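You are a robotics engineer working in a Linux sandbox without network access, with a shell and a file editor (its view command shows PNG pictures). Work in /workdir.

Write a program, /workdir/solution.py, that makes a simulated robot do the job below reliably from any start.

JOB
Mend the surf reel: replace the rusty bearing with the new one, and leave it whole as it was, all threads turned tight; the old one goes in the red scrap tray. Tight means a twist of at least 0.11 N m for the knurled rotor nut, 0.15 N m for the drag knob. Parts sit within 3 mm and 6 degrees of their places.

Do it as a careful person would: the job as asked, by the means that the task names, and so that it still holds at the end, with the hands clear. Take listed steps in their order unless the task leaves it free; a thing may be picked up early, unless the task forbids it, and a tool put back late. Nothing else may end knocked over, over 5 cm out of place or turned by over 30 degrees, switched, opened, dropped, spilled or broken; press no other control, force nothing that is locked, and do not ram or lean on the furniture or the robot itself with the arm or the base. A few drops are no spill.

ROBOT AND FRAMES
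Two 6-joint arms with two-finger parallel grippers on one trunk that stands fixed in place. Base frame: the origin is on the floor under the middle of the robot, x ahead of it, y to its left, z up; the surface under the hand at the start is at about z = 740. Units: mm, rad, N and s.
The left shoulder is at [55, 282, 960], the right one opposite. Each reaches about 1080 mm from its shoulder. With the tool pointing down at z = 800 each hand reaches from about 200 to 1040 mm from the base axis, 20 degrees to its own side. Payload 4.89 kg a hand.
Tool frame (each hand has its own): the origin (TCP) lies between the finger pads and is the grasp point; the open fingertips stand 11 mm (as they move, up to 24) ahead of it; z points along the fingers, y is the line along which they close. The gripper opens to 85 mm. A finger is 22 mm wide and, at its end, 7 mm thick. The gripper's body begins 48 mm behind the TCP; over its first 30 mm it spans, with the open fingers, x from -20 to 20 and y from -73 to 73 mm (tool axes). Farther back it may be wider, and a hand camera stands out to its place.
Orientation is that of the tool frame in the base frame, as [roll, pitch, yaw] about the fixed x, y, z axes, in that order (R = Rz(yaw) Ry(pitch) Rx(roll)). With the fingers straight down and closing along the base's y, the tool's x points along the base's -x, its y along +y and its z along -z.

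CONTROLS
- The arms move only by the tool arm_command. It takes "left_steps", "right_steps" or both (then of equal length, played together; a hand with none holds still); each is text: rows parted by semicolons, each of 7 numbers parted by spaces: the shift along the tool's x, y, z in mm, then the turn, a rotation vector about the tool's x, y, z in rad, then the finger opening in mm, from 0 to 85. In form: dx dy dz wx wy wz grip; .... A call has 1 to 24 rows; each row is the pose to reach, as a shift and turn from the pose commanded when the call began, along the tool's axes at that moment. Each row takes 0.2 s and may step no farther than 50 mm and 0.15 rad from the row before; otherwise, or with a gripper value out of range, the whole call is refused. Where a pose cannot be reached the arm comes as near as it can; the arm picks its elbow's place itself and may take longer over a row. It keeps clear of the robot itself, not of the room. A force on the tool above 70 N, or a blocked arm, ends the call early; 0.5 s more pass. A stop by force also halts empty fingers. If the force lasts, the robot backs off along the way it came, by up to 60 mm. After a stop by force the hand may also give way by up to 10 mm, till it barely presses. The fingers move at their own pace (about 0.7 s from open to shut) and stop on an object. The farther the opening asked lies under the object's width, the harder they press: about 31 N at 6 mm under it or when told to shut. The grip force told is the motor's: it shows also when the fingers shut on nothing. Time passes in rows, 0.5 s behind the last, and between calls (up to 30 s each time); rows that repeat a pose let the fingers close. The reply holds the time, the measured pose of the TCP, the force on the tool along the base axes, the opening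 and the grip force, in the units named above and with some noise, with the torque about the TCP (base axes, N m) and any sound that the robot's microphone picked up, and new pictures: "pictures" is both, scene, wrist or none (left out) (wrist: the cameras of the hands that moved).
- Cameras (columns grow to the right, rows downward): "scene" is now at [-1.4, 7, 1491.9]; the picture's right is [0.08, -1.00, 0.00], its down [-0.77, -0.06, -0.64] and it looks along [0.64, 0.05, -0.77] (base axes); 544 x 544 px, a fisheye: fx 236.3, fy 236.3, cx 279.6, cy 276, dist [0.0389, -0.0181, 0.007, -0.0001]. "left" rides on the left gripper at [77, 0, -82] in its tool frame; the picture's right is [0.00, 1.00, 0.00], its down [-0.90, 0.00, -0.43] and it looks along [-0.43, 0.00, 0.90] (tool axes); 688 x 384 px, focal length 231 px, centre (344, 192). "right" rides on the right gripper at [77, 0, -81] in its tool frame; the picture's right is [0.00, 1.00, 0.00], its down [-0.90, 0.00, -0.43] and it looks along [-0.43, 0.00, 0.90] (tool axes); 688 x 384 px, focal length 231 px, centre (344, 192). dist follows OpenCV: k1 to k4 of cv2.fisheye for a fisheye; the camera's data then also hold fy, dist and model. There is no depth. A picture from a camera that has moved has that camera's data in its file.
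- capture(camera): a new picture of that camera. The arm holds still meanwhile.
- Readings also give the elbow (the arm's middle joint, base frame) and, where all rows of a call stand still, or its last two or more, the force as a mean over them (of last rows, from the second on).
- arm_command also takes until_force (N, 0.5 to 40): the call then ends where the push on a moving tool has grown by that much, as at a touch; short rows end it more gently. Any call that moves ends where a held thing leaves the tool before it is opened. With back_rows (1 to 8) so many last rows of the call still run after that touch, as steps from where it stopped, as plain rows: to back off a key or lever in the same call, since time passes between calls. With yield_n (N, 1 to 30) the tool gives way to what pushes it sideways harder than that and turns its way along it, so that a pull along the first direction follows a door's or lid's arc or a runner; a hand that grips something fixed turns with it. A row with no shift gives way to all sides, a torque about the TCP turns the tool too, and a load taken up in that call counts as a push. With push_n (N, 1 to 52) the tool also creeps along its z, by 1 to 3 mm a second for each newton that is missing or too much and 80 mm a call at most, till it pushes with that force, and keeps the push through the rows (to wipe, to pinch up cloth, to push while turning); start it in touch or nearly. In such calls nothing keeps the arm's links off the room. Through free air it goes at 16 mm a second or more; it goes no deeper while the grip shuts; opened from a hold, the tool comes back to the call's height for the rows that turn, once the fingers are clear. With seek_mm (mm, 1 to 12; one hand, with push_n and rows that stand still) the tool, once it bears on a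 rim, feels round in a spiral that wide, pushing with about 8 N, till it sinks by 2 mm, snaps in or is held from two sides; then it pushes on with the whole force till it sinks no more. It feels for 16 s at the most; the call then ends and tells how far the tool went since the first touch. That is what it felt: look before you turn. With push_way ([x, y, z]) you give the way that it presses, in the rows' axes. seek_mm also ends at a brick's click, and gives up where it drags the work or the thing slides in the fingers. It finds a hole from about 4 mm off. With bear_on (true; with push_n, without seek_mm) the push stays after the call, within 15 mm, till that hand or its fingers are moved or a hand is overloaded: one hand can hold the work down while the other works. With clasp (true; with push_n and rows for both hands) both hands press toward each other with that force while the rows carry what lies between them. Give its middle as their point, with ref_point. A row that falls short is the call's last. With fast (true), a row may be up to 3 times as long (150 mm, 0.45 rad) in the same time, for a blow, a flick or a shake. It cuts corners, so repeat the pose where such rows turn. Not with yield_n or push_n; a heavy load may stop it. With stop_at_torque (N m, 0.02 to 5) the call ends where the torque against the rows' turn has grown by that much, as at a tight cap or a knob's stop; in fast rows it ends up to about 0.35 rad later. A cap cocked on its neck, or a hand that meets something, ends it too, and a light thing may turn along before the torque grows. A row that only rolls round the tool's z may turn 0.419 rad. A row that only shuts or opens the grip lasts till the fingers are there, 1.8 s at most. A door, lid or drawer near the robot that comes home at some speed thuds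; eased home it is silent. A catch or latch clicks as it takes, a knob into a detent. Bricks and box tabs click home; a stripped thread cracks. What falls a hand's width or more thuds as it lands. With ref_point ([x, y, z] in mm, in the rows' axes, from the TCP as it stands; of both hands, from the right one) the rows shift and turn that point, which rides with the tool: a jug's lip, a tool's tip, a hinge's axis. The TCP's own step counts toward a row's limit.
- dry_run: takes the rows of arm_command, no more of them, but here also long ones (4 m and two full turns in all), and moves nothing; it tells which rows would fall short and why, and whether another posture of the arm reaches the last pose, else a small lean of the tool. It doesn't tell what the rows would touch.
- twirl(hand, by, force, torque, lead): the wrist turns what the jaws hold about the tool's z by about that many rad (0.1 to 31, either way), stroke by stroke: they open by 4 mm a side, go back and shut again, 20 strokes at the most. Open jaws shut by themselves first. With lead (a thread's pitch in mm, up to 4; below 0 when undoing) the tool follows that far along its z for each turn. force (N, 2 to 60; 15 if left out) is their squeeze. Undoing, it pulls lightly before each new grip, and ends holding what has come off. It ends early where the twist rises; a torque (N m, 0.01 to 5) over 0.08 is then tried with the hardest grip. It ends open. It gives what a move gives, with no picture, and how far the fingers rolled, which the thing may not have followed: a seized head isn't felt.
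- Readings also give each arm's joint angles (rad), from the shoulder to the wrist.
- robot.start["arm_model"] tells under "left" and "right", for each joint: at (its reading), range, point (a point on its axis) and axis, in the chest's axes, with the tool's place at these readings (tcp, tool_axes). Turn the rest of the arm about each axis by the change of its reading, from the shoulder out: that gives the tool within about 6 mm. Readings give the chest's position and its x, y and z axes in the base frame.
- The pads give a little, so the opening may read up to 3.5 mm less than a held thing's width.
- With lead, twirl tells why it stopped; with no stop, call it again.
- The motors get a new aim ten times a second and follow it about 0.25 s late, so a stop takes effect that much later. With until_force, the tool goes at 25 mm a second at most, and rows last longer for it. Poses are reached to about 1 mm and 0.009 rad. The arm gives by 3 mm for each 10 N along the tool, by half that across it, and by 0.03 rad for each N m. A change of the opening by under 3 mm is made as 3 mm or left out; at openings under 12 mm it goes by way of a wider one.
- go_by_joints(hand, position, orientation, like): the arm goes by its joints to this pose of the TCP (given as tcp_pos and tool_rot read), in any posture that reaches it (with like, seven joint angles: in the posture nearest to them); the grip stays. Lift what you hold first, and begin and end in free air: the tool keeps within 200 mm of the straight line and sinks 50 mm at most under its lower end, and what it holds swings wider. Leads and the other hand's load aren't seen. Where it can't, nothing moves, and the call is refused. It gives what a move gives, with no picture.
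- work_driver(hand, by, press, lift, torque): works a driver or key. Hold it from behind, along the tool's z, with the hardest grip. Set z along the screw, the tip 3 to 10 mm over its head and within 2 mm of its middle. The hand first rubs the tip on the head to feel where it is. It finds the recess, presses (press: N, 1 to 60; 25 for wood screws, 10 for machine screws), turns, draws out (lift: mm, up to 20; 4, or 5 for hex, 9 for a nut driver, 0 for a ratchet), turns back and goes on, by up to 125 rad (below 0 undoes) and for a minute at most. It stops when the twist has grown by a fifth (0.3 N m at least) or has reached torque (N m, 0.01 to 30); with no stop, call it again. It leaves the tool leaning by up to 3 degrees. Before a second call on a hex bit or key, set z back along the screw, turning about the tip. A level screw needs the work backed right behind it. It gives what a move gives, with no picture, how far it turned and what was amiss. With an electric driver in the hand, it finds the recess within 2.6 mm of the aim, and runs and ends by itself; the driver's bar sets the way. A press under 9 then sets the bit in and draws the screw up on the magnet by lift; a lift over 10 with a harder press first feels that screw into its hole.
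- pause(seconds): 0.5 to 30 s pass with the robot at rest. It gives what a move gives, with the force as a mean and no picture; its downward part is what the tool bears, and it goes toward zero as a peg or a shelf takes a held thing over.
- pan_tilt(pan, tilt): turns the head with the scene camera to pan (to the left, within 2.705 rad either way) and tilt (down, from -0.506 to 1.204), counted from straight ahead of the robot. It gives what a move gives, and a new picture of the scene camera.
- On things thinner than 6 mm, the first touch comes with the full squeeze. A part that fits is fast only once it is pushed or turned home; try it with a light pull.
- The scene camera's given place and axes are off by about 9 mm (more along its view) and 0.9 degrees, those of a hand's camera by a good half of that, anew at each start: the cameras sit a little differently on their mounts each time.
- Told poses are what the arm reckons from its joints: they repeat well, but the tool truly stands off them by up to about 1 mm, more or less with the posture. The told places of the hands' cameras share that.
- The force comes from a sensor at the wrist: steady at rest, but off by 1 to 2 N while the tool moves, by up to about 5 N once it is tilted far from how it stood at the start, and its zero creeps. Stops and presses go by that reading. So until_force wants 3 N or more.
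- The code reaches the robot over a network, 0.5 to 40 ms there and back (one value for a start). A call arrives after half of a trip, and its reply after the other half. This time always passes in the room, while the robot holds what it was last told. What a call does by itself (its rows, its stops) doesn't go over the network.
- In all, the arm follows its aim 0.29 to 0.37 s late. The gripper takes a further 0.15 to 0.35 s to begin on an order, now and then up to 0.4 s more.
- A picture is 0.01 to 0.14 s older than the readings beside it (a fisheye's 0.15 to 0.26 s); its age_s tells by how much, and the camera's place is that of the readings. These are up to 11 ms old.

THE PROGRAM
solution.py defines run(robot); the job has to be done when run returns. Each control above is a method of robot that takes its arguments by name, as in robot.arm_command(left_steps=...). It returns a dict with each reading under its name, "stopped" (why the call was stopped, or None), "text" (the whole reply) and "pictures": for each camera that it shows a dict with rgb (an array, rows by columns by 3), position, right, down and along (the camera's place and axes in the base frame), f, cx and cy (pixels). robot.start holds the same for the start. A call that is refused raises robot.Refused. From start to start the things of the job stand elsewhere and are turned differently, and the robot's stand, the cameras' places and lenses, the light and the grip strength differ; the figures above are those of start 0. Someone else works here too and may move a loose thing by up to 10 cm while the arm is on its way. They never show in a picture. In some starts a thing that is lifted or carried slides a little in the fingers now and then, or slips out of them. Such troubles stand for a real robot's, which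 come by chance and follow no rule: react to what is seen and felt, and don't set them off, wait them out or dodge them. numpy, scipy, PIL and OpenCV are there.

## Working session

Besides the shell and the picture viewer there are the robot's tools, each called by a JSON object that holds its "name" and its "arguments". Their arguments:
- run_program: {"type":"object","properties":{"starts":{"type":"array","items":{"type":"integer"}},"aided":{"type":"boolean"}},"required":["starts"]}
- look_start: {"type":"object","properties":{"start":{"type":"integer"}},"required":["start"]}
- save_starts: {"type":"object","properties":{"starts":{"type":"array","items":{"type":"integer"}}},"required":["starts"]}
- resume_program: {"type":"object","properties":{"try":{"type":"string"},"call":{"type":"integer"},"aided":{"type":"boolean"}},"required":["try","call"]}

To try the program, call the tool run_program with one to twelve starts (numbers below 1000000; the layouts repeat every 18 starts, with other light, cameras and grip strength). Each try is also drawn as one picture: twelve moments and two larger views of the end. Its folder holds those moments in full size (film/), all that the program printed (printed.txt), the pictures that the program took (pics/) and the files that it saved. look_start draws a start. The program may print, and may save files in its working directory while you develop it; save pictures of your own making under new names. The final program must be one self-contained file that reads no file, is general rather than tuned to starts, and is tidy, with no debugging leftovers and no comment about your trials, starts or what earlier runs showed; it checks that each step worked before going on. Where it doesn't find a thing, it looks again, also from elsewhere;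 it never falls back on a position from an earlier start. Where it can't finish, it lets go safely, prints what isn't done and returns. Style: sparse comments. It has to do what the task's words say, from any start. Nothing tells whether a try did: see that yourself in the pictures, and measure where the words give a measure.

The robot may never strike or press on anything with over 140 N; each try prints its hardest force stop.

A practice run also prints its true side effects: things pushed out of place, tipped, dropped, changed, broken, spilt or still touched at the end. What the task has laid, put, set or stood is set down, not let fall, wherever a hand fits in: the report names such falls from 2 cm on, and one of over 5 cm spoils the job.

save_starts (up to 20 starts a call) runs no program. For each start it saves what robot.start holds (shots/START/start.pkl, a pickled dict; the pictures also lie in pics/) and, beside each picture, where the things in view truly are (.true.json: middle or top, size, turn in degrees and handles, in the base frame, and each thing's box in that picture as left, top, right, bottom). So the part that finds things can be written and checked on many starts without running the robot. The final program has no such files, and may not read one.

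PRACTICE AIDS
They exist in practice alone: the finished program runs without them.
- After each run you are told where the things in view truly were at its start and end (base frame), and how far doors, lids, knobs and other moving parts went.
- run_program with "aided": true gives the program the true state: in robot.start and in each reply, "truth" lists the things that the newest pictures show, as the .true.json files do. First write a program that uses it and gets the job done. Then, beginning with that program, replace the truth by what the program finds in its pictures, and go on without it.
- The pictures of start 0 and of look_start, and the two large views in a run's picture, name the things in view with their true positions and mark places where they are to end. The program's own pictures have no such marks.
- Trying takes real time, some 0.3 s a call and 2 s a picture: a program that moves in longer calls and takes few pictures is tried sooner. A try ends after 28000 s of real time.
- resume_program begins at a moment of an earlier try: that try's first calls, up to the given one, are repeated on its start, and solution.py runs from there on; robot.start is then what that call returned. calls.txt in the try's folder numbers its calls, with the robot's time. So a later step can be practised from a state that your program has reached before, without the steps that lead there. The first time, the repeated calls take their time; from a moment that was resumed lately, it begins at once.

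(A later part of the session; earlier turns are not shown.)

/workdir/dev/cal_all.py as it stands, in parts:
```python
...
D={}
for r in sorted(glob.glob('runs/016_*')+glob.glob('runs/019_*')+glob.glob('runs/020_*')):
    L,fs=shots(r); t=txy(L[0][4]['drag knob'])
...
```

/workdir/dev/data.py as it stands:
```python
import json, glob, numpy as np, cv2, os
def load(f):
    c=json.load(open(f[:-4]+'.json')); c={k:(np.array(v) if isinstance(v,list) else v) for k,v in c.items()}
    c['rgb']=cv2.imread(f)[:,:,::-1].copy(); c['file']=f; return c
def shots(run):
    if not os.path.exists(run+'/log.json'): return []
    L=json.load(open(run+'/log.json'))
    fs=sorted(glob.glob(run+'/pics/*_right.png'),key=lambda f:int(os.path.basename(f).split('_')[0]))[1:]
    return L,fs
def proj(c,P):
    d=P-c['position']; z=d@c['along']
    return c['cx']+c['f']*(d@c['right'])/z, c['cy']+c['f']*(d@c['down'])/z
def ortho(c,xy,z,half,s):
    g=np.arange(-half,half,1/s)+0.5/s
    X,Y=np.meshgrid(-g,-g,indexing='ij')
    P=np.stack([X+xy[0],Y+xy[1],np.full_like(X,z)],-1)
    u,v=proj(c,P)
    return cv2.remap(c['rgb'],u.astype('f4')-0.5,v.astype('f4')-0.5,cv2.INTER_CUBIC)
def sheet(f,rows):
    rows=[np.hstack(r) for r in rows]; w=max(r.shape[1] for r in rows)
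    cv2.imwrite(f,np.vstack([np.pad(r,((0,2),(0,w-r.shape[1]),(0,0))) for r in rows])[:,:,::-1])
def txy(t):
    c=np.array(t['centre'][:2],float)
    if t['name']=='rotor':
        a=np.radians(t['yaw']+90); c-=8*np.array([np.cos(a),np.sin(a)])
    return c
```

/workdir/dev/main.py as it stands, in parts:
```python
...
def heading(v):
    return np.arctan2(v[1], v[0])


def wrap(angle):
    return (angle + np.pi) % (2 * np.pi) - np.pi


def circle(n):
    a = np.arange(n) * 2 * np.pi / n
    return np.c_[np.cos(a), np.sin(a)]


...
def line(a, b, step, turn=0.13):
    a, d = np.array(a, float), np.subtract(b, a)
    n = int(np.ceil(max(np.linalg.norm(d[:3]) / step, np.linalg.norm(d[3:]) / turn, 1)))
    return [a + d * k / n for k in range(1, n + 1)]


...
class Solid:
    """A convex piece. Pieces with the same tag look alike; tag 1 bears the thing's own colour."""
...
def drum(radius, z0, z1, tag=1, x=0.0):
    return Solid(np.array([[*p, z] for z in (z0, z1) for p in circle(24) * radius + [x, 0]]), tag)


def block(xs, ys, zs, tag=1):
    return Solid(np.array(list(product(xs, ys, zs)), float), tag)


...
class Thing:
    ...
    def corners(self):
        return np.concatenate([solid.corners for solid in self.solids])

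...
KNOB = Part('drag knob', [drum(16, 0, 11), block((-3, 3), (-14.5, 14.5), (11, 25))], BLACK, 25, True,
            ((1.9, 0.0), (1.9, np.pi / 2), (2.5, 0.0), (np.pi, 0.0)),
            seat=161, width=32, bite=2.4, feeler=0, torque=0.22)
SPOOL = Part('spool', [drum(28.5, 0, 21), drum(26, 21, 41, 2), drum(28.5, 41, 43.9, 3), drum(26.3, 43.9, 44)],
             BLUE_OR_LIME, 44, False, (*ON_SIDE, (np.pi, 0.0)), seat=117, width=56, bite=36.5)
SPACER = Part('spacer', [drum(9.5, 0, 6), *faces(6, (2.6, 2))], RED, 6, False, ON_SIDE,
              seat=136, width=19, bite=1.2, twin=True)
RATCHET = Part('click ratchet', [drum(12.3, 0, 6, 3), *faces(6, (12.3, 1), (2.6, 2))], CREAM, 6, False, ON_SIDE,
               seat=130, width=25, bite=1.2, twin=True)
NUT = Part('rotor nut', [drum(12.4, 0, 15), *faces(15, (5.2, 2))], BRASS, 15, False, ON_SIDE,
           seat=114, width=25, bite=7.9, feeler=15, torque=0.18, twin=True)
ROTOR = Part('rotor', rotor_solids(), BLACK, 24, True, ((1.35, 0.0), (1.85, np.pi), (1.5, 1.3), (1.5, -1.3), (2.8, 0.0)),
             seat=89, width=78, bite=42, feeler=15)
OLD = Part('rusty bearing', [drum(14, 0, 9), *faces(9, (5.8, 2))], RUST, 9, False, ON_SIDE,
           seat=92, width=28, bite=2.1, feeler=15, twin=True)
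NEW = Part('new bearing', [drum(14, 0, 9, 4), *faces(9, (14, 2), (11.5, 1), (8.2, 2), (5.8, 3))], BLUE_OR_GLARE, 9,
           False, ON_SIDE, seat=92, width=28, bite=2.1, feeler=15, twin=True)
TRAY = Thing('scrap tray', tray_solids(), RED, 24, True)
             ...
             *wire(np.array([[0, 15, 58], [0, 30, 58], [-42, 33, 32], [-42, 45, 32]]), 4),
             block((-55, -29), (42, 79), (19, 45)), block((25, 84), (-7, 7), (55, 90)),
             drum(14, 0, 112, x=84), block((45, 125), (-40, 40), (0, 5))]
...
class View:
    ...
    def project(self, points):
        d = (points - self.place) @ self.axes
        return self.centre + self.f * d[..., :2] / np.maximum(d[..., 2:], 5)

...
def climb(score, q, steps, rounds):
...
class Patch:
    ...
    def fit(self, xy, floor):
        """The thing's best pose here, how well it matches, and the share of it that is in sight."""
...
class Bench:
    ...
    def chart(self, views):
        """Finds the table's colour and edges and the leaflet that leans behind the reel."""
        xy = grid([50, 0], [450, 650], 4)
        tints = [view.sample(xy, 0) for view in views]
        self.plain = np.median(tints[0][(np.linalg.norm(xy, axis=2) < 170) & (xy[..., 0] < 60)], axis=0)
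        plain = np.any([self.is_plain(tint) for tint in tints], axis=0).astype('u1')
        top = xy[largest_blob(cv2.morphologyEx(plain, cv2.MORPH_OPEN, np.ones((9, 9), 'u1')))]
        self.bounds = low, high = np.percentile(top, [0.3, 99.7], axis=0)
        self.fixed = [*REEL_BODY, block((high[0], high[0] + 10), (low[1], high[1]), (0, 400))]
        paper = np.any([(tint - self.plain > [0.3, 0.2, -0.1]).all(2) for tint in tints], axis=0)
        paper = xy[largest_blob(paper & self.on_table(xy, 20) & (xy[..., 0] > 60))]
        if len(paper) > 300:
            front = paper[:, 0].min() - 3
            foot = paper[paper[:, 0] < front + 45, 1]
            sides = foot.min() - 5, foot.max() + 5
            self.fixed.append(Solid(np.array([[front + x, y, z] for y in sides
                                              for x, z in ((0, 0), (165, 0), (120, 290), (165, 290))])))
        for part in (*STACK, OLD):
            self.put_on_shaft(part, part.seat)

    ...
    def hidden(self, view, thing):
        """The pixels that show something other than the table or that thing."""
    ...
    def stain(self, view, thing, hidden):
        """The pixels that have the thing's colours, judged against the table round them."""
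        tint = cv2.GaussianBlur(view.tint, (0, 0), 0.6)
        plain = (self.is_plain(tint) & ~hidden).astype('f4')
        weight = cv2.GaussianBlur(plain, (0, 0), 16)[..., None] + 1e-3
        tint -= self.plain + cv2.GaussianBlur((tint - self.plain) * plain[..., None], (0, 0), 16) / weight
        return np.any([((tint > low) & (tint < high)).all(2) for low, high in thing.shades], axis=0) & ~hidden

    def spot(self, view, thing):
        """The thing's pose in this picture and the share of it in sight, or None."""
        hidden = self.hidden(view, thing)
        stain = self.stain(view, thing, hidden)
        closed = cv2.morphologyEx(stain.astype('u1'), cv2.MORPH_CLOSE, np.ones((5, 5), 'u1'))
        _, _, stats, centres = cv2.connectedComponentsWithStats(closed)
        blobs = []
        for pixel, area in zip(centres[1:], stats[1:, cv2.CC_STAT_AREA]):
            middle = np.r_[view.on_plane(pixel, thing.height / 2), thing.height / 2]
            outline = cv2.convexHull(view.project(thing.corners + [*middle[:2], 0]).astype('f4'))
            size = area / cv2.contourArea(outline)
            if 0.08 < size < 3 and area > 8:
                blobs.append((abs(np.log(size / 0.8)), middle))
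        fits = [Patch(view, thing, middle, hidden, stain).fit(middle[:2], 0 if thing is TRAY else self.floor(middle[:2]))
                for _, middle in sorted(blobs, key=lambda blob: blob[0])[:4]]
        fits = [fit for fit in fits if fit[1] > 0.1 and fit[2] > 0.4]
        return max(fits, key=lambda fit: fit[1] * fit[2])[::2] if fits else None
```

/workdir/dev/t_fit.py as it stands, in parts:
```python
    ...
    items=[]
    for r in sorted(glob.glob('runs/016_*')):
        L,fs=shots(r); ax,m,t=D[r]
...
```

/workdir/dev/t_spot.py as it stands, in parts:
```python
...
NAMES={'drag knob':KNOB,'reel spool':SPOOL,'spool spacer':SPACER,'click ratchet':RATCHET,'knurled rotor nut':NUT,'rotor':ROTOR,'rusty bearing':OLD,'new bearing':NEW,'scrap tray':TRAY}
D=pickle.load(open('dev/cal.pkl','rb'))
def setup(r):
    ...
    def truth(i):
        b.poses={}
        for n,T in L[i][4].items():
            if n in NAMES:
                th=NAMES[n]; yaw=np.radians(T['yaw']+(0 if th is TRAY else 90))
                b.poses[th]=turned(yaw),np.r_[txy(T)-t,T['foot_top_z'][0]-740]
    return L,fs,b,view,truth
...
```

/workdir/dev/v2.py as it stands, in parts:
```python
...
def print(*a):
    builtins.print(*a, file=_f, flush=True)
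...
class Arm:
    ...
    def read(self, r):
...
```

View /tmp/m1.png

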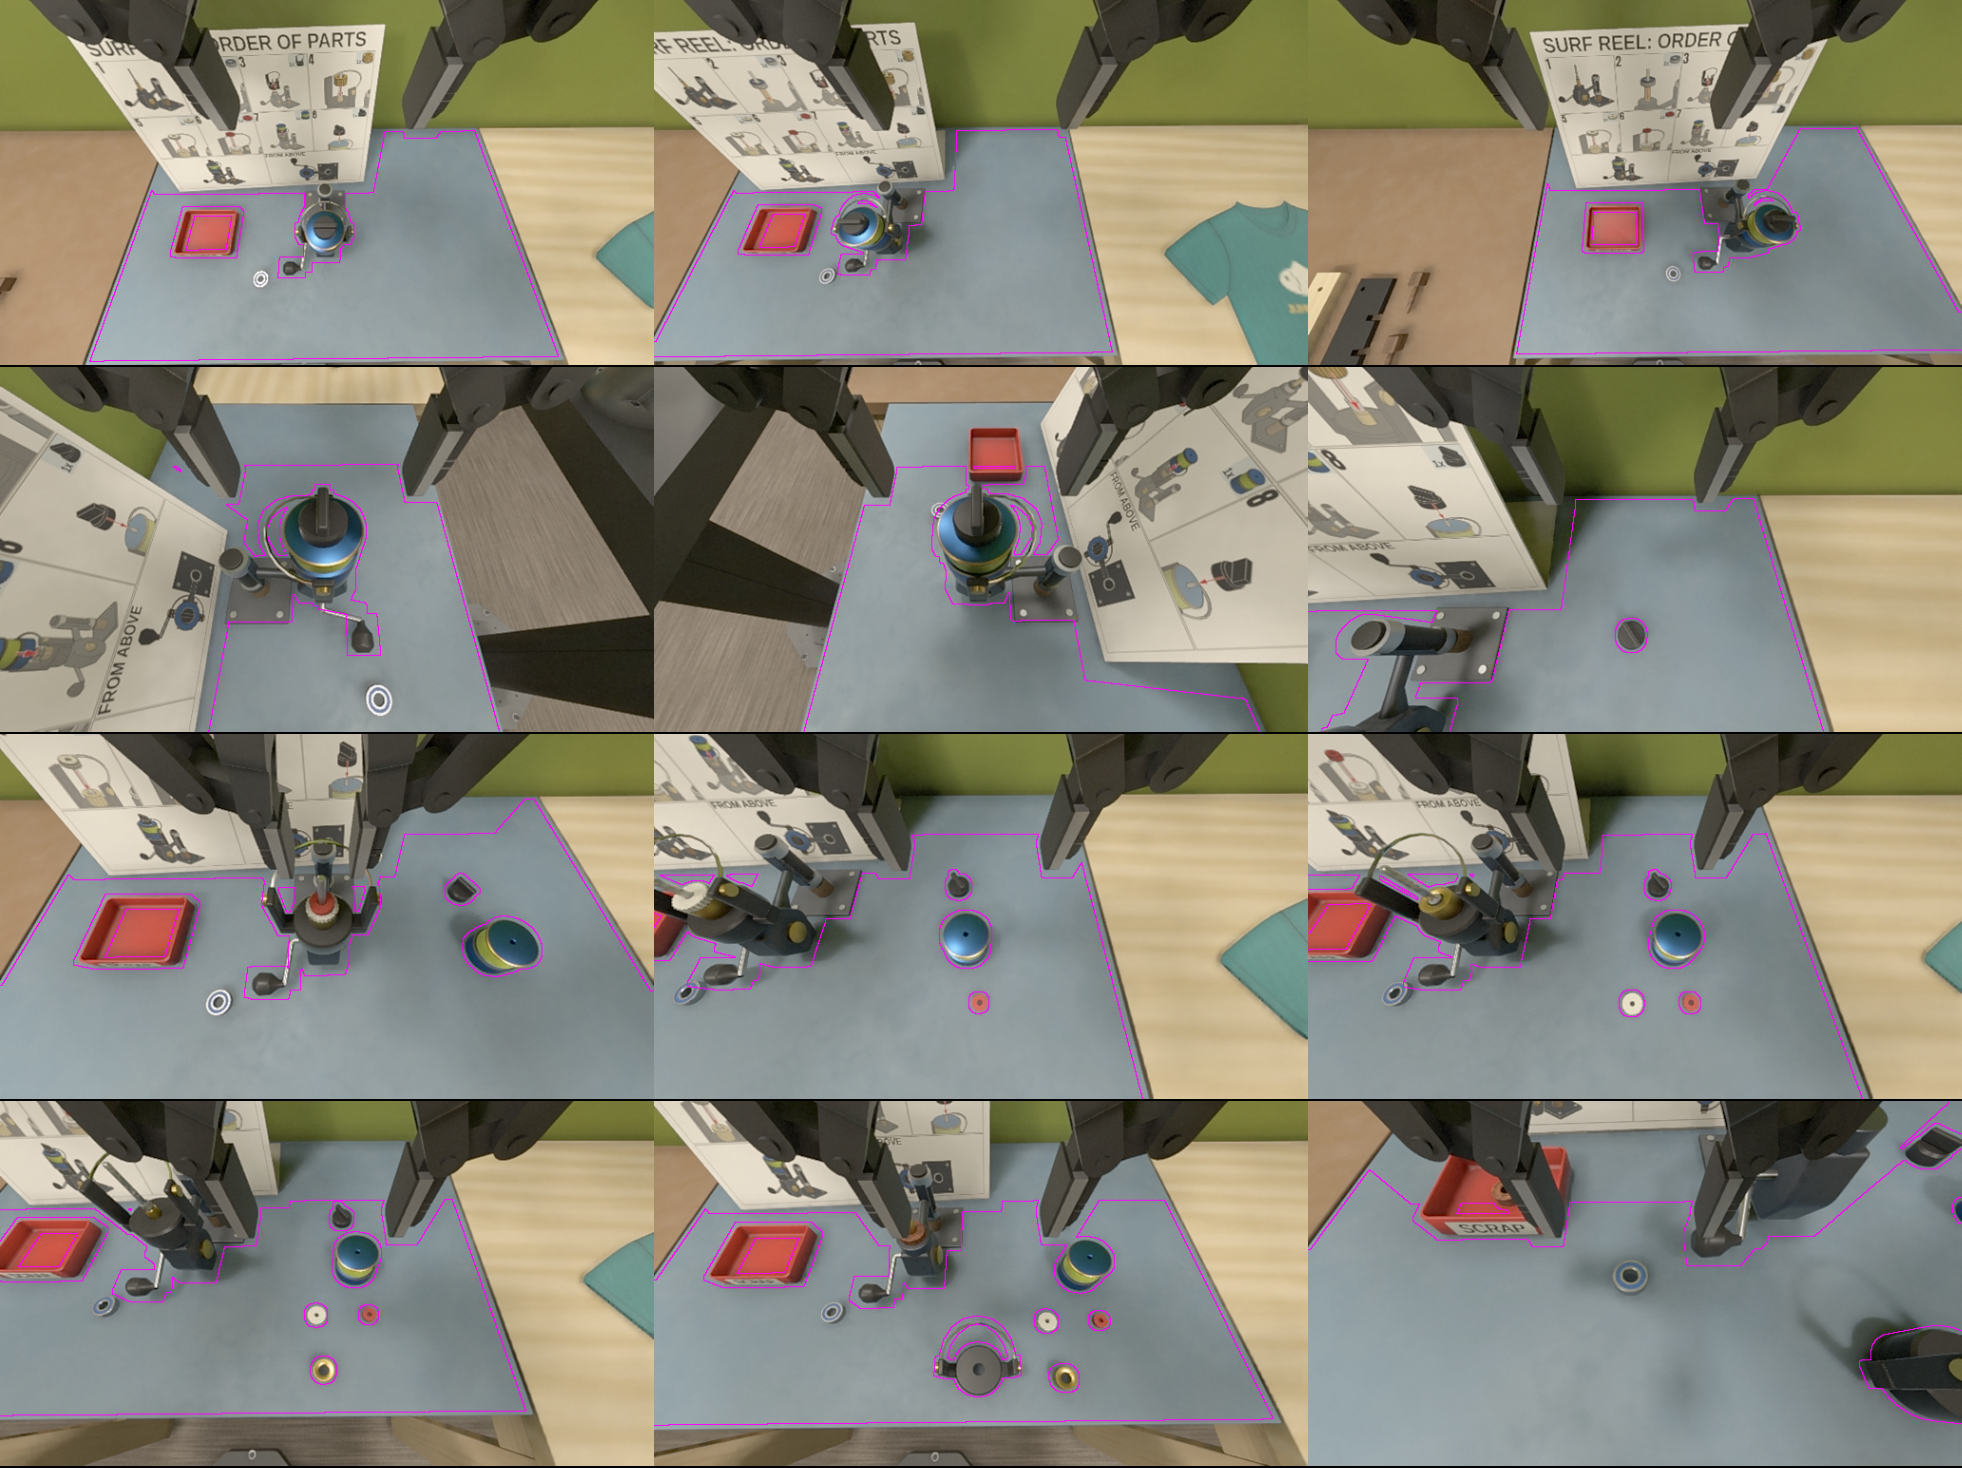

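```bash
cd /workdir; python3 - <<'E'
s=open('dev/main.py').read()
s=s.replace("tint - self.plain > [0.3, 0.2, -0.1]","tint - self.plain > [0.0, 0.2, -0.1]")
s=s.replace("             block((-55, -29), (42, 79), (19, 45)), block(","             Solid(drum(13, 42, 79).corners[:, [0, 2, 1]] + [-42, 0, 32]), block(")
s=s.replace("""        fits = [fit for fit in fits if fit[1] > 0.1""","""        self.fits = fits
        fits = [fit for fit in fits if fit[1] > 0.1""")
open('dev/main.py','w').write(s)
E
cat > dev/t_spot2.py <<'E'
from t_spot import *
import sys
runs=[r for r in sorted(D) if r[5:8]=='016' or r in('runs/019_start3','runs/019_start11','runs/020_start16','runs/020_start20','runs/020_start7')][int(sys.argv[1])::2]
out=[]
for r in runs:
    L,fs,b,view,truth=setup(r)
    print(r,b.fixed[-1].corners.min(0)[:2],b.fixed[-1].corners.max(0)[1],flush=True)
    for i,l in enumerate(L):
        tag=l[0]
        if tag=='over': ths=[NEW,TRAY]+([KNOB,SPOOL,SPACER,RATCHET,NUT,ROTOR,OLD] if i==2 else [])
        elif tag.startswith('near '): ths=[NAMES[tag[5:]]]
        elif tag=='bare': ths=[KNOB,SPOOL,SPACER,RATCHET,NUT,ROTOR,NEW,TRAY,OLD]
        elif tag in('tray after','end'): ths=[OLD,TRAY]
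        else: continue
        v=view(i)
        for th in ths:
            truth(i); T=b.poses.get(th)
            if T is not None and T[1][2]>50: T=None
            if th not in b.poses or T is None:
                # keep it on the shaft as a fixed thing, so that it stays masked
                extra=[Solid(s.corners@b.poses[th][0].T+b.poses[th][1]) for s in th.solids] if th in b.poses else []
            else: extra=[]
            keep=b.fixed; b.fixed=keep+extra
            t0=time.time(); b.spot(v,th); b.fixed=keep
            for pose,m,vis in b.fits:
                e=pose[1]-T[1] if T is not None else np.full(3,999.)
                dy=np.degrees(wrap(heading(pose[0][:,0])-heading(T[0][:,0]))) if T is not None else 0
                out.append((r,i,tag,th.name,e,np.degrees(np.arccos(pose[0][2,2])),dy,m,vis,time.time()-t0,pose[1]))
            if T is not None and not any(np.linalg.norm(p[1][:2]-T[1][:2])<15 for p,_,_ in b.fits): out.append((r,i,tag,th.name,None))
pickle.dump(out,open('/tmp/spot%s.pkl'%sys.argv[1],'wb'))
E
cat > dev/t_spot3.py <<'E'
import pickle,numpy as np,collections
np.set_printoptions(suppress=True,precision=2,linewidth=200)
O=pickle.load(open('/tmp/spot0.pkl','rb'))+pickle.load(open('/tmp/spot1.pkl','rb'))
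G=collections.defaultdict(list); F=collections.defaultdict(list)
for o in O:
    k=(o[3],o[2].split()[0])
    if o[4] is None: print('MISS',o[:4])
    elif np.linalg.norm(o[4][:2])<15:
        G[k].append(np.r_[o[4][:2],o[5],o[6] if o[3] in('rotor',) else (o[6]+90)%180-90 if o[3] in('drag knob','scrap tray') else 0,o[7],o[8],o[9]])
        if o[5]>5 and o[8]>.4: print('TILT',o[:4],o[5],'%.2f %.2f'%(o[7],o[8]))
    elif o[8]>0.4: F[o[3]].append((round(o[7],2),round(o[8],2),o[0][5:],o[1],o[10].round().tolist()))
for k in sorted(G):
    a=np.array(G[k]); a=a[a[:,5]>0.4]
    print(k,len(a),'err',a[:,:2].mean(0),a[:,:2].std(0),'yaw %.1f'%np.abs(a[:,3]).max(),'match',np.sort(a[:,4])[:3],'%.2f'%np.median(a[:,4]),'vis %.2f'%a[:,5].min(),'t %.1f'%a[:,6].mean())
for k in F: print('FALSE',k,sorted(F[k])[::-1][:4])
E
cd dev; sed -i "s#'dev/cal.pkl'#'/workdir/dev/cal.pkl'#" t_spot.py; cd ..; export OMP_NUM_THREADS=1 OPENBLAS_NUM_THREADS=1; (timeout 560 python3 dev/t_spot2.py 0 & timeout 560 python3 dev/t_spot2.py 1; wait); python3 dev/t_spot3.py
```

```text
runs/016_start1 [ 125. -107.] 387.0
runs/016_start0 [ 125. -107.] 387.0
runs/016_start12 [ 121. -119.] 375.0
runs/016_start10 [ 141. -199.] 311.0
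runs/016_start15 [ 153. -191.] 323.0
runs/016_start13 [ 141. -147.] 359.0
runs/016_start2 [ 129. -115.] 387.0
runs/016_start17 [145. -63.] 387.0
runs/016_start6 [ 153. -159.] 355.0
runs/016_start5 [ 153. -155.] 351.0
runs/016_start8 [ 145. -159.] 351.0
runs/016_start7 [ 149. -139.] 375.0
runs/019_start3 [ 149. -143.] 371.0
runs/019_start11 [ 149. -139.] 363.0
runs/020_start20 [ 129. -115.] 387.0
runs/020_start16 [ 141. -111.] 387.0
runs/020_start7 [ 149. -139.] 371.0
MISS ('runs/016_start7', 1, 'over', 'new bearing')
MISS ('runs/019_start11', 0, 'over', 'new bearing')
MISS ('runs/019_start11', 1, 'over', 'new bearing')
MISS ('runs/019_start11', 2, 'over', 'new bearing')
MISS ('runs/020_start7', 1, 'over', 'new bearing')
MISS ('runs/016_start1', 2, 'over', 'new bearing')
MISS ('runs/016_start15', 0, 'over', 'new bearing')
MISS ('runs/016_start15', 2, 'over', 'new bearing')
TILT ('runs/016_start6', 2, 'over', 'new bearing') 90.0 0.01 1.00
MISS ('runs/019_start3', 0, 'over', 'new bearing')
MISS ('runs/020_start20', 21, 'bare', 'drag knob')
('click ratchet', 'bare') 16 err [-0.27 -0.05] [0.45 0.41] yaw 0.0 match [0.64 0.68 0.68] 0.72 vis 1.00 t 0.3
('click ratchet', 'near') 15 err [-0.25 -0.42] [0.28 0.26] yaw 0.0 match [0.61 0.64 0.66] 0.69 vis 1.00 t 0.3
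('drag knob', 'bare') 15 err [-0.4   0.47] [0.51 0.29] yaw 4.1 match [0.59 0.6  0.61] 0.64 vis 1.00 t 0.6
('drag knob', 'near') 14 err [ 0.84 -0.39] [0.39 0.27] yaw 4.7 match [0.63 0.68 0.69] 0.74 vis 1.00 t 0.6
('new bearing', 'bare') 16 err [0.07 0.04] [0.46 0.42] yaw 0.0 match [0.13 0.19 0.2 ] 0.38 vis 1.00 t 0.5
('new bearing', 'near') 14 err [ 0.17 -0.31] [0.4  0.43] yaw 0.0 match [0.2  0.21 0.21] 0.24 vis 1.00 t 0.3
('new bearing', 'over') 42 err [0.01 0.37] [1.36 0.77] yaw 0.0 match [0.01 0.11 0.12] 0.36 vis 0.79 t 0.3
('rotor', 'bare') 16 err [0.2  0.04] [0.41 0.19] yaw 180.0 match [0.23 0.25 0.33] 0.49 vis 0.75 t 1.4
('rotor', 'near') 17 err [-0.12 -0.3 ] [0.37 0.48] yaw 1.4 match [0.47 0.47 0.48] 0.52 vis 0.99 t 1.4
('rotor nut', 'bare') 16 err [-0.23 -0.58] [0.32 0.48] yaw 0.0 match [0.48 0.5  0.5 ] 0.52 vis 0.97 t 0.2
('rotor nut', 'near') 15 err [ 0.43 -0.15] [0.41 0.28] yaw 0.0 match [0.58 0.58 0.59] 0.60 vis 1.00 t 0.2
('rusty bearing', 'end') 3 err [1.74 2.16] [1.47 2.12] yaw 0.0 match [0.19 0.2  0.28] 0.20 vis 1.00 t 0.3
('rusty bearing', 'tray') 12 err [0.49 0.21] [0.6  0.42] yaw 0.0 match [0.3  0.39 0.45] 0.46 vis 1.00 t 0.3
('scrap tray', 'bare') 16 err [1.4 1. ] [1.15 0.41] yaw 1.1 match [0.66 0.67 0.69] 0.74 vis 0.89 t 0.3
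('scrap tray', 'end') 3 err [1.56 1.54] [0.89 0.32] yaw 0.4 match [0.67 0.72 0.76] 0.72 vis 0.89 t 0.3
('scrap tray', 'over') 49 err [0.72 0.62] [0.84 1.25] yaw 2.9 match [0.62 0.65 0.67] 0.76 vis 0.60 t 0.3
('scrap tray', 'tray') 12 err [ 2.47 -0.09] [0.6  0.62] yaw 1.0 match [0.74 0.78 0.79] 0.83 vis 0.91 t 0.4
('spacer', 'bare') 16 err [-0.18 -0.27] [0.4  0.34] yaw 0.0 match [0.78 0.78 0.79] 0.80 vis 1.00 t 0.3
('spacer', 'near') 14 err [ 0.56 -0.33] [0.34 0.2 ] yaw 0.0 match [0.83 0.83 0.83] 0.84 vis 1.00 t 0.2
('spool', 'bare') 16 err [ 0.53 -0.4 ] [0.44 0.36] yaw 0.0 match [0.49 0.49 0.49] 0.51 vis 1.00 t 0.4
('spool', 'near') 14 err [ 0.64 -0.41] [0.42 0.36] yaw 0.0 match [0.43 0.49 0.49] 0.50 vis 1.00 t 0.4
FALSE new bearing [(np.float64(0.25), np.float64(0.45), '016_start0', 32, [-96.0, -96.0, 14.0]), (np.float64(0.12), np.float64(0.56), '016_start2', 32, [-97.0, -100.0, 0.0]), (np.float64(0.1), np.float64(0.56), '016_start17', 32, [-98.0, -101.0, 0.0]), (np.float64(0.1), np.float64(0.55), '020_start20', 21, [-97.0, -100.0, 0.0])]
FALSE click ratchet [(np.float64(0.13), np.float64(0.73), '020_start7', 20, [-10.0, 49.0, 12.0]), (np.float64(0.12), np.float64(0.76), '016_start13', 32, [-10.0, 50.0, 12.0]), (np.float64(0.12), np.float64(0.74), '016_start7', 32, [-11.0, 49.0, 12.0]), (np.float64(0.11), np.float64(0.81), '020_start20', 21, [-11.0, 44.0, 12.0])]
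FALSE drag knob [(np.float64(0.64), np.float64(0.89), '016_start8', 32, [38.0, -192.0, 0.0]), (np.float64(0.42), np.float64(0.85), '016_start15', 32, [32.0, -190.0, 0.0]), (np.float64(0.28), np.float64(0.98), '016_start8', 11, [26.0, -55.0, 24.0]), (np.float64(0.15), np.float64(0.98), '016_start15', 11, [22.0, -31.0, 0.0])]
FALSE rotor [(np.float64(0.31), np.float64(0.44), '016_start8', 32, [14.0, -174.0, 26.0]), (np.float64(0.22), np.float64(0.42), '016_start15', 32, [12.0, -174.0, 26.0])]
FALSE scrap tray [(np.float64(0.76), np.float64(1.0), '016_start8', 1, [20.0, 204.0, 0.0]), (np.float64(0.75), np.float64(1.0), '016_start8', 0, [19.0, 203.0, 0.0])]/workdir/dev/t_spot2.py:28: RuntimeWarning: invalid value encountered in arccos
  out.append((r,i,tag,th.name,e,np.degrees(np.arccos(pose[0][2,2])),dy,m,vis,time.time()-t0,pose[1]))
/workdir/dev/t_spot2.py:28: RuntimeWarning: invalid value encountered in arccos
  out.append((r,i,tag,th.name,e,np.degrees(np.arccos(pose[0][2,2])),dy,m,vis,time.time()-t0,pose[1]))
```

```bash
cd /workdir; python3 - <<'E'
import sys; sys.path.insert(0,'dev')
from data import *
for r in sorted(glob.glob('runs/016_*')+glob.glob('runs/019_*')+glob.glob('runs/020_*')):
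    L,fs=shots(r); o=[]
    for i in range(1,len(L)):
        for n,t in L[i][4].items():
            p=L[i-1][4].get(n)
            if p and 'centre' in t and t['foot_top_z'][0]<750 and p['foot_top_z'][0]<750:
                d=np.linalg.norm(np.subtract(t['centre'],p['centre']))
                if d>4: o.append((i,L[i-1][0],L[i][0],n,p['centre'][:2],t['centre'][:2],p['yaw'],t['yaw']))
    if o: print(r,o)
E
cat > /tmp/v.py <<'E'
import sys; sys.path.insert(0,'dev')
from t_spot import *
rows=[]
for r,i,th in (('runs/019_start11',0,NEW),('runs/019_start11',2,NEW),('runs/016_start15',0,NEW),('runs/019_start3',0,NEW),('runs/016_start6',2,NEW),('runs/016_start8',32,KNOB),('runs/016_start0',32,NEW),('runs/016_start13',32,RATCHET),('runs/016_start8',11,KNOB)):
    L,fs,b,view,truth=setup(r); truth(i); v=view(i); h=b.hidden(v,th); s=b.stain(v,th,h)
    im=load(fs[i])['rgb']; im=(255*(im/255)**.6).astype('u1')
    e=cv2.morphologyEx(h.astype('u1'),cv2.MORPH_GRADIENT,np.ones((2,2)))>0; im[e]=(255,0,255); im[s]=(255,255,0)
    rows.append(cv2.resize(im[::-1,::-1],None,fx=.95,fy=.95))
sheet('/tmp/m1.png',[rows[k:k+3] for k in (0,3,6)])
E
python3 /tmp/v.py
```

```text
runs/016_start0 [(35, 'tray', 'tray after', 'locking peg', [505.0, 508.0], [405.0, 508.0], 0.0, 0.0), (36, 'tray after', 'near new bearing', 'locking peg', [405.0, 508.0], [505.0, 508.0], 0.0, 0.0)]
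runs/016_start2 [(38, 'grip new bearing', 'held new bearing', 'wing nut', [255.0, 458.0], [320.0, 458.0], -90.0, 0.0), (41, 'near rotor', 'near rotor', 'rotor', [469.0, -220.0], [495.0, -153.0], -90.0, -89.0)]
runs/019_start16 [(24, 'tray after', 'near new bearing', 'locking peg', [405.0, 508.0], [505.0, 508.0], 0.0, 0.0)]
runs/019_start3 [(24, 'tray after', 'fail', 'locking peg', [605.0, 508.0], [505.0, 508.0], 0.0, 0.0)]
runs/020_start1 [(24, 'tray after', 'near new bearing', 'locking peg', [405.0, 508.0], [505.0, 508.0], 0.0, 0.0), (26, 'grip new bearing', 'near new bearing', 'new bearing', [516.0, -65.0], [482.0, -10.0], -121.0, -106.0)]
runs/020_start10 [(26, 'grip new bearing', 'near new bearing', 'new bearing', [495.0, -50.0], [483.0, -10.0], 169.0, 165.0)]
runs/020_start11 [(26, 'grip new bearing', 'near new bearing', 'new bearing', [734.0, -35.0], [552.0, -180.0], 158.0, 166.0), (26, 'grip new bearing', 'near new bearing', 'rotor', [568.0, -270.0], [568.0, -275.0], -90.0, -90.0)]
runs/020_start12 [(26, 'grip new bearing', 'near new bearing', 'new bearing', [538.0, 9.0], [483.0, -9.0], -140.0, -45.0)]
runs/020_start15 [(26, 'grip new bearing', 'near new bearing', 'new bearing', [654.0, -140.0], [532.0, 40.0], 147.0, 45.0)]
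runs/020_start16 [(24, 'tray after', 'near new bearing', 'locking peg', [405.0, 508.0], [505.0, 508.0], 0.0, 0.0), (26, 'grip new bearing', 'near new bearing', 'new bearing', [502.0, -61.0], [482.0, -10.0], -159.0, -165.0)]
runs/020_start20 [(27, 'grip new bearing', 'near new bearing', 'new bearing', [554.0, 134.0], [482.0, -60.0], 132.0, 136.0), (27, 'grip new bearing', 'near new bearing', 'wing nut', [255.0, 458.0], [320.0, 458.0], -90.0, 0.0), (33, 'grip rotor', 'drop rotor', 'rotor', [468.0, -219.0], [528.0, -213.0], -90.0, -90.0)]
runs/020_start5 [(27, 'grip new bearing', 'drop new bearing', 'new bearing', [503.0, 33.0], [527.0, -25.0], -65.0, -19.0)]
runs/020_start6 [(26, 'grip new bearing', 'near new bearing', 'new bearing', [478.0, -42.0], [483.0, -10.0], -109.0, -104.0)]
runs/020_start7 [(26, 'grip new bearing', 'near new bearing', 'new bearing', [519.0, 99.0], [482.0, -10.0], 100.0, 106.0)]
```

View /tmp/m1.png

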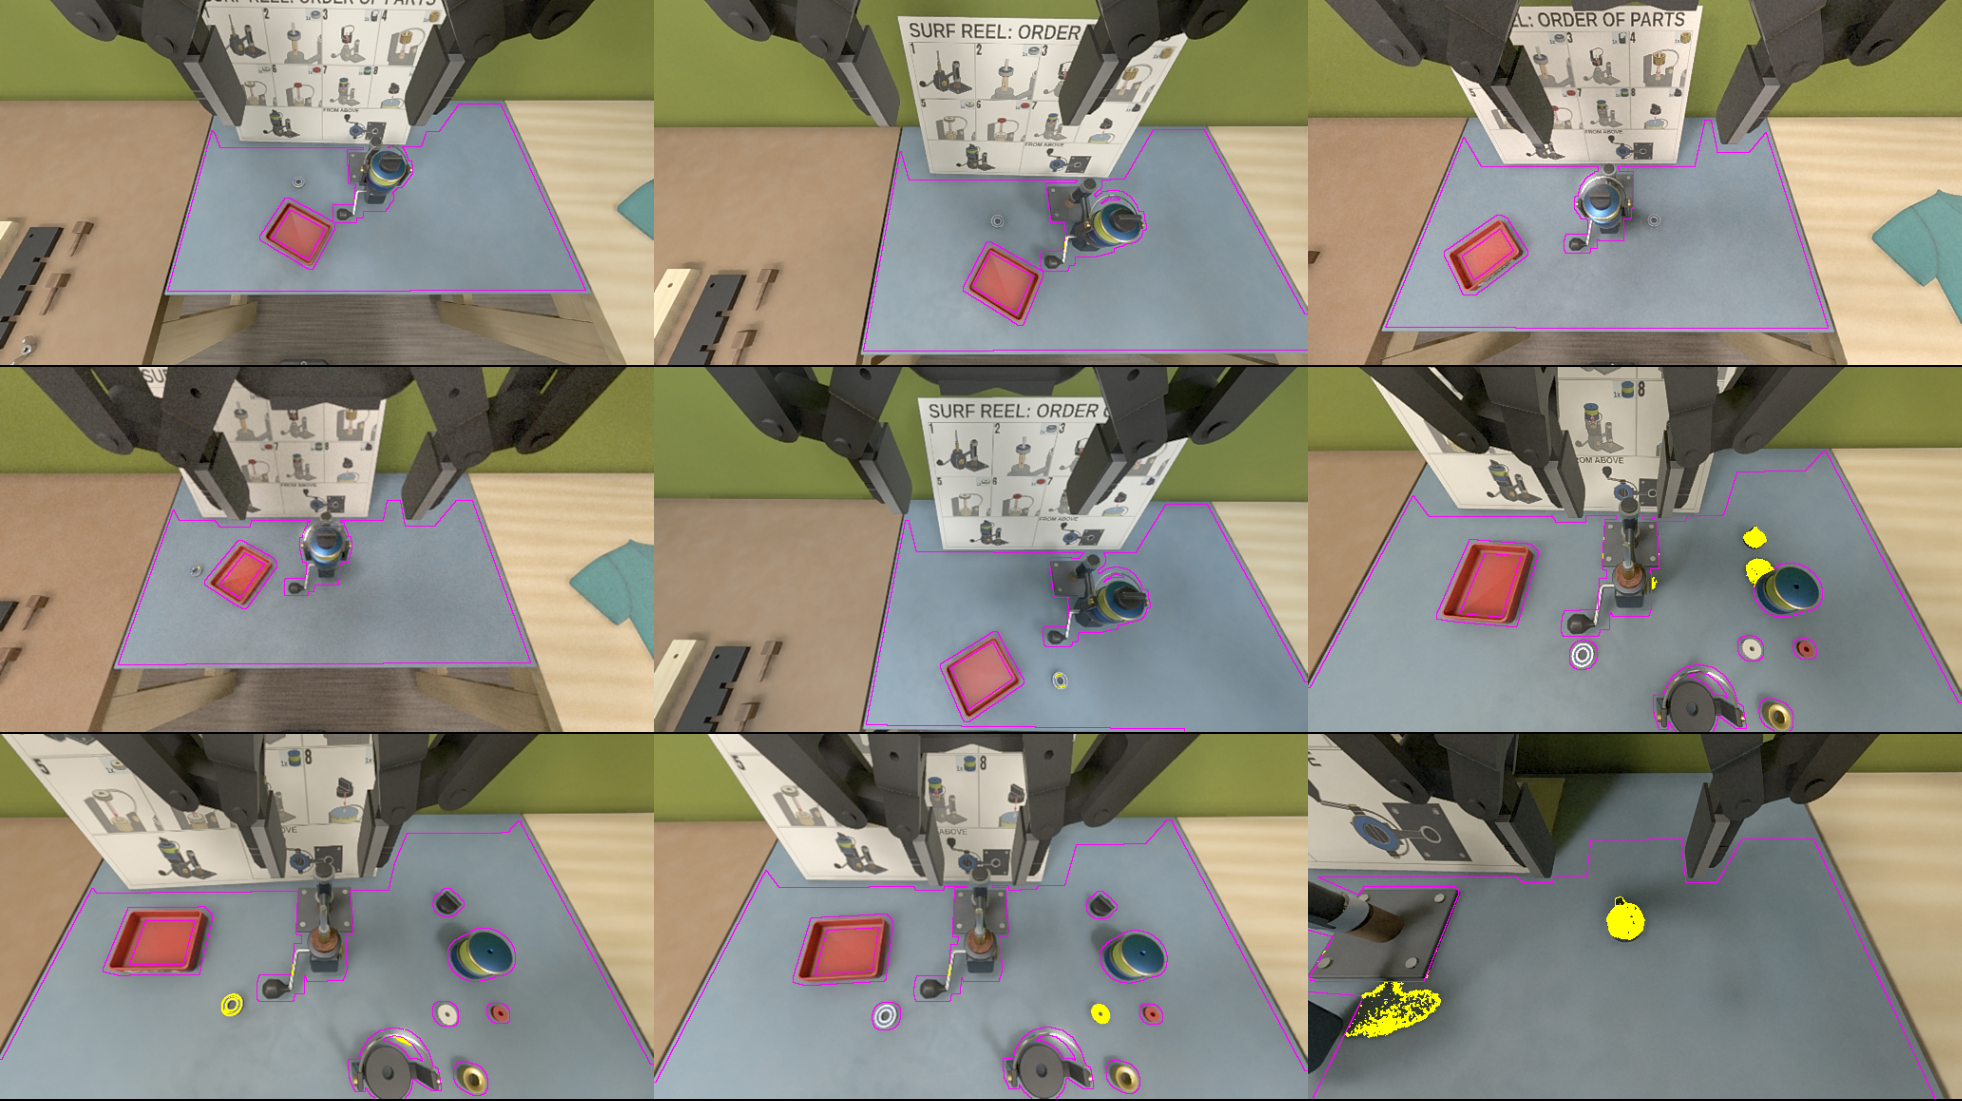

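```bash
cd /workdir; cat > /tmp/v.py <<'E'
import sys; sys.path.insert(0,'dev')
from t_spot import *
L,fs,b,view,truth=setup('runs/016_start0')
items=[]
for i in (26,27,30,31,32,40,41,29,28,22,23):
    truth(i); v=view(i); P=b.poses[ROTOR]
    if i==29: P=(P[0],np.r_[0,0,L[i][1][2]-56-740])
    g=cv2.GaussianBlur(v.tint,(0,0),0.7)-cv2.GaussianBlur(v.tint,(0,0),3)
    items.append((v,P,np.abs(g[...,0])+np.clip(g[...,1],0,1)*2,i))
a=np.linspace(0.35,np.pi-0.35,30)
def bail(q): return np.c_[q[0]*np.sin(a)+q[5],q[1]*np.cos(a),q[2]+q[3]*np.sin(a)+q[4]*np.sin(a)**2]
def sc(q):
    return sum(np.minimum(cv2.remap(g,v.project(bail(q)@P[0].T+P[1]).astype('f4')[None],None,cv2.INTER_LINEAR),.3).mean() for v,P,g,i in items)
rng=np.random.default_rng(0)
res=sorted([climb(sc,np.array([42,35,60,10,0,0])+rng.normal(0,1,6)*[2,2,5,5,0,0],np.array([2,2,2,2,0,0.]),4) for k in range(60)],key=lambda r:-r[0])
print(res[:4]); q=res[0][1]
rows=[]
for v,P,g,i in items:
    im=(255*(load(fs[i])['rgb']/255)**.6).astype('u1'); im=cv2.resize(im,None,fx=2,fy=2,interpolation=cv2.INTER_CUBIC)
    for u in v.project(bail(q)@P[0].T+P[1]): cv2.circle(im,tuple((u*2+.5).round().astype(int)),1,(255,0,255),-1)
    for u in v.project(np.array(line([0,39,58,0,0],[-42,39,32,0,0],5))[:,:3]): cv2.circle(im,tuple((u*2+.5).round().astype(int)),1,(0,255,0),-1)
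    c=(v.project(P[1]+[10,15,30])*2).astype(int); im=np.pad(im,((300,300),(300,300),(0,0)))
    rows.append(im[c[1]+80:c[1]+520,c[0]+80:c[0]+520][::-1,::-1])
sheet('/tmp/m1.png',[rows[k:k+4] for k in (0,4,8)])
E
python3 /tmp/v.py
```

```text
[(np.float32(2.5460835), array([39.06, 37.19, 56.32, 16.58,  0.  ,  0.  ])), (np.float32(2.545574), array([39.2 , 37.36, 56.5 , 16.3 ,  0.  ,  0.  ])), (np.float32(2.5455043), array([39.23, 37.2 , 56.63, 16.14,  0.  ,  0.  ])), (np.float32(2.5444221), array([38.94, 37.24, 56.92, 15.97,  0.  ,  0.  ]))]Traceback (most recent call last):
  File "/tmp/v.py", line 24, in <module>
    sheet('/tmp/m1.png',[rows[k:k+4] for k in (0,4,8)])
    ~~~~~^^^^^^^^^^^^^^^^^^^^^^^^^^^^^^^^^^^^^^^^^^^^^^
  File "/workdir/dev/data.py", line 20, in sheet
    rows=[np.hstack(r) for r in rows]; w=max(r.shape[1] for r in rows)
          ~~~~~~~~~^^^
    return _nx.concatenate(arrs, 1, dtype=dtype, casting=casting)
           ~~~~~~~~~~~~~~~^^^^^^^^^^^^^^^^^^^^^^^^^^^^^^^^^^^^^^^
ValueError: all the input array dimensions except for the concatenation axis must match exactly, but along dimension 0, the array at index 0 has size 440 and the array at index 1 has size 298
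```

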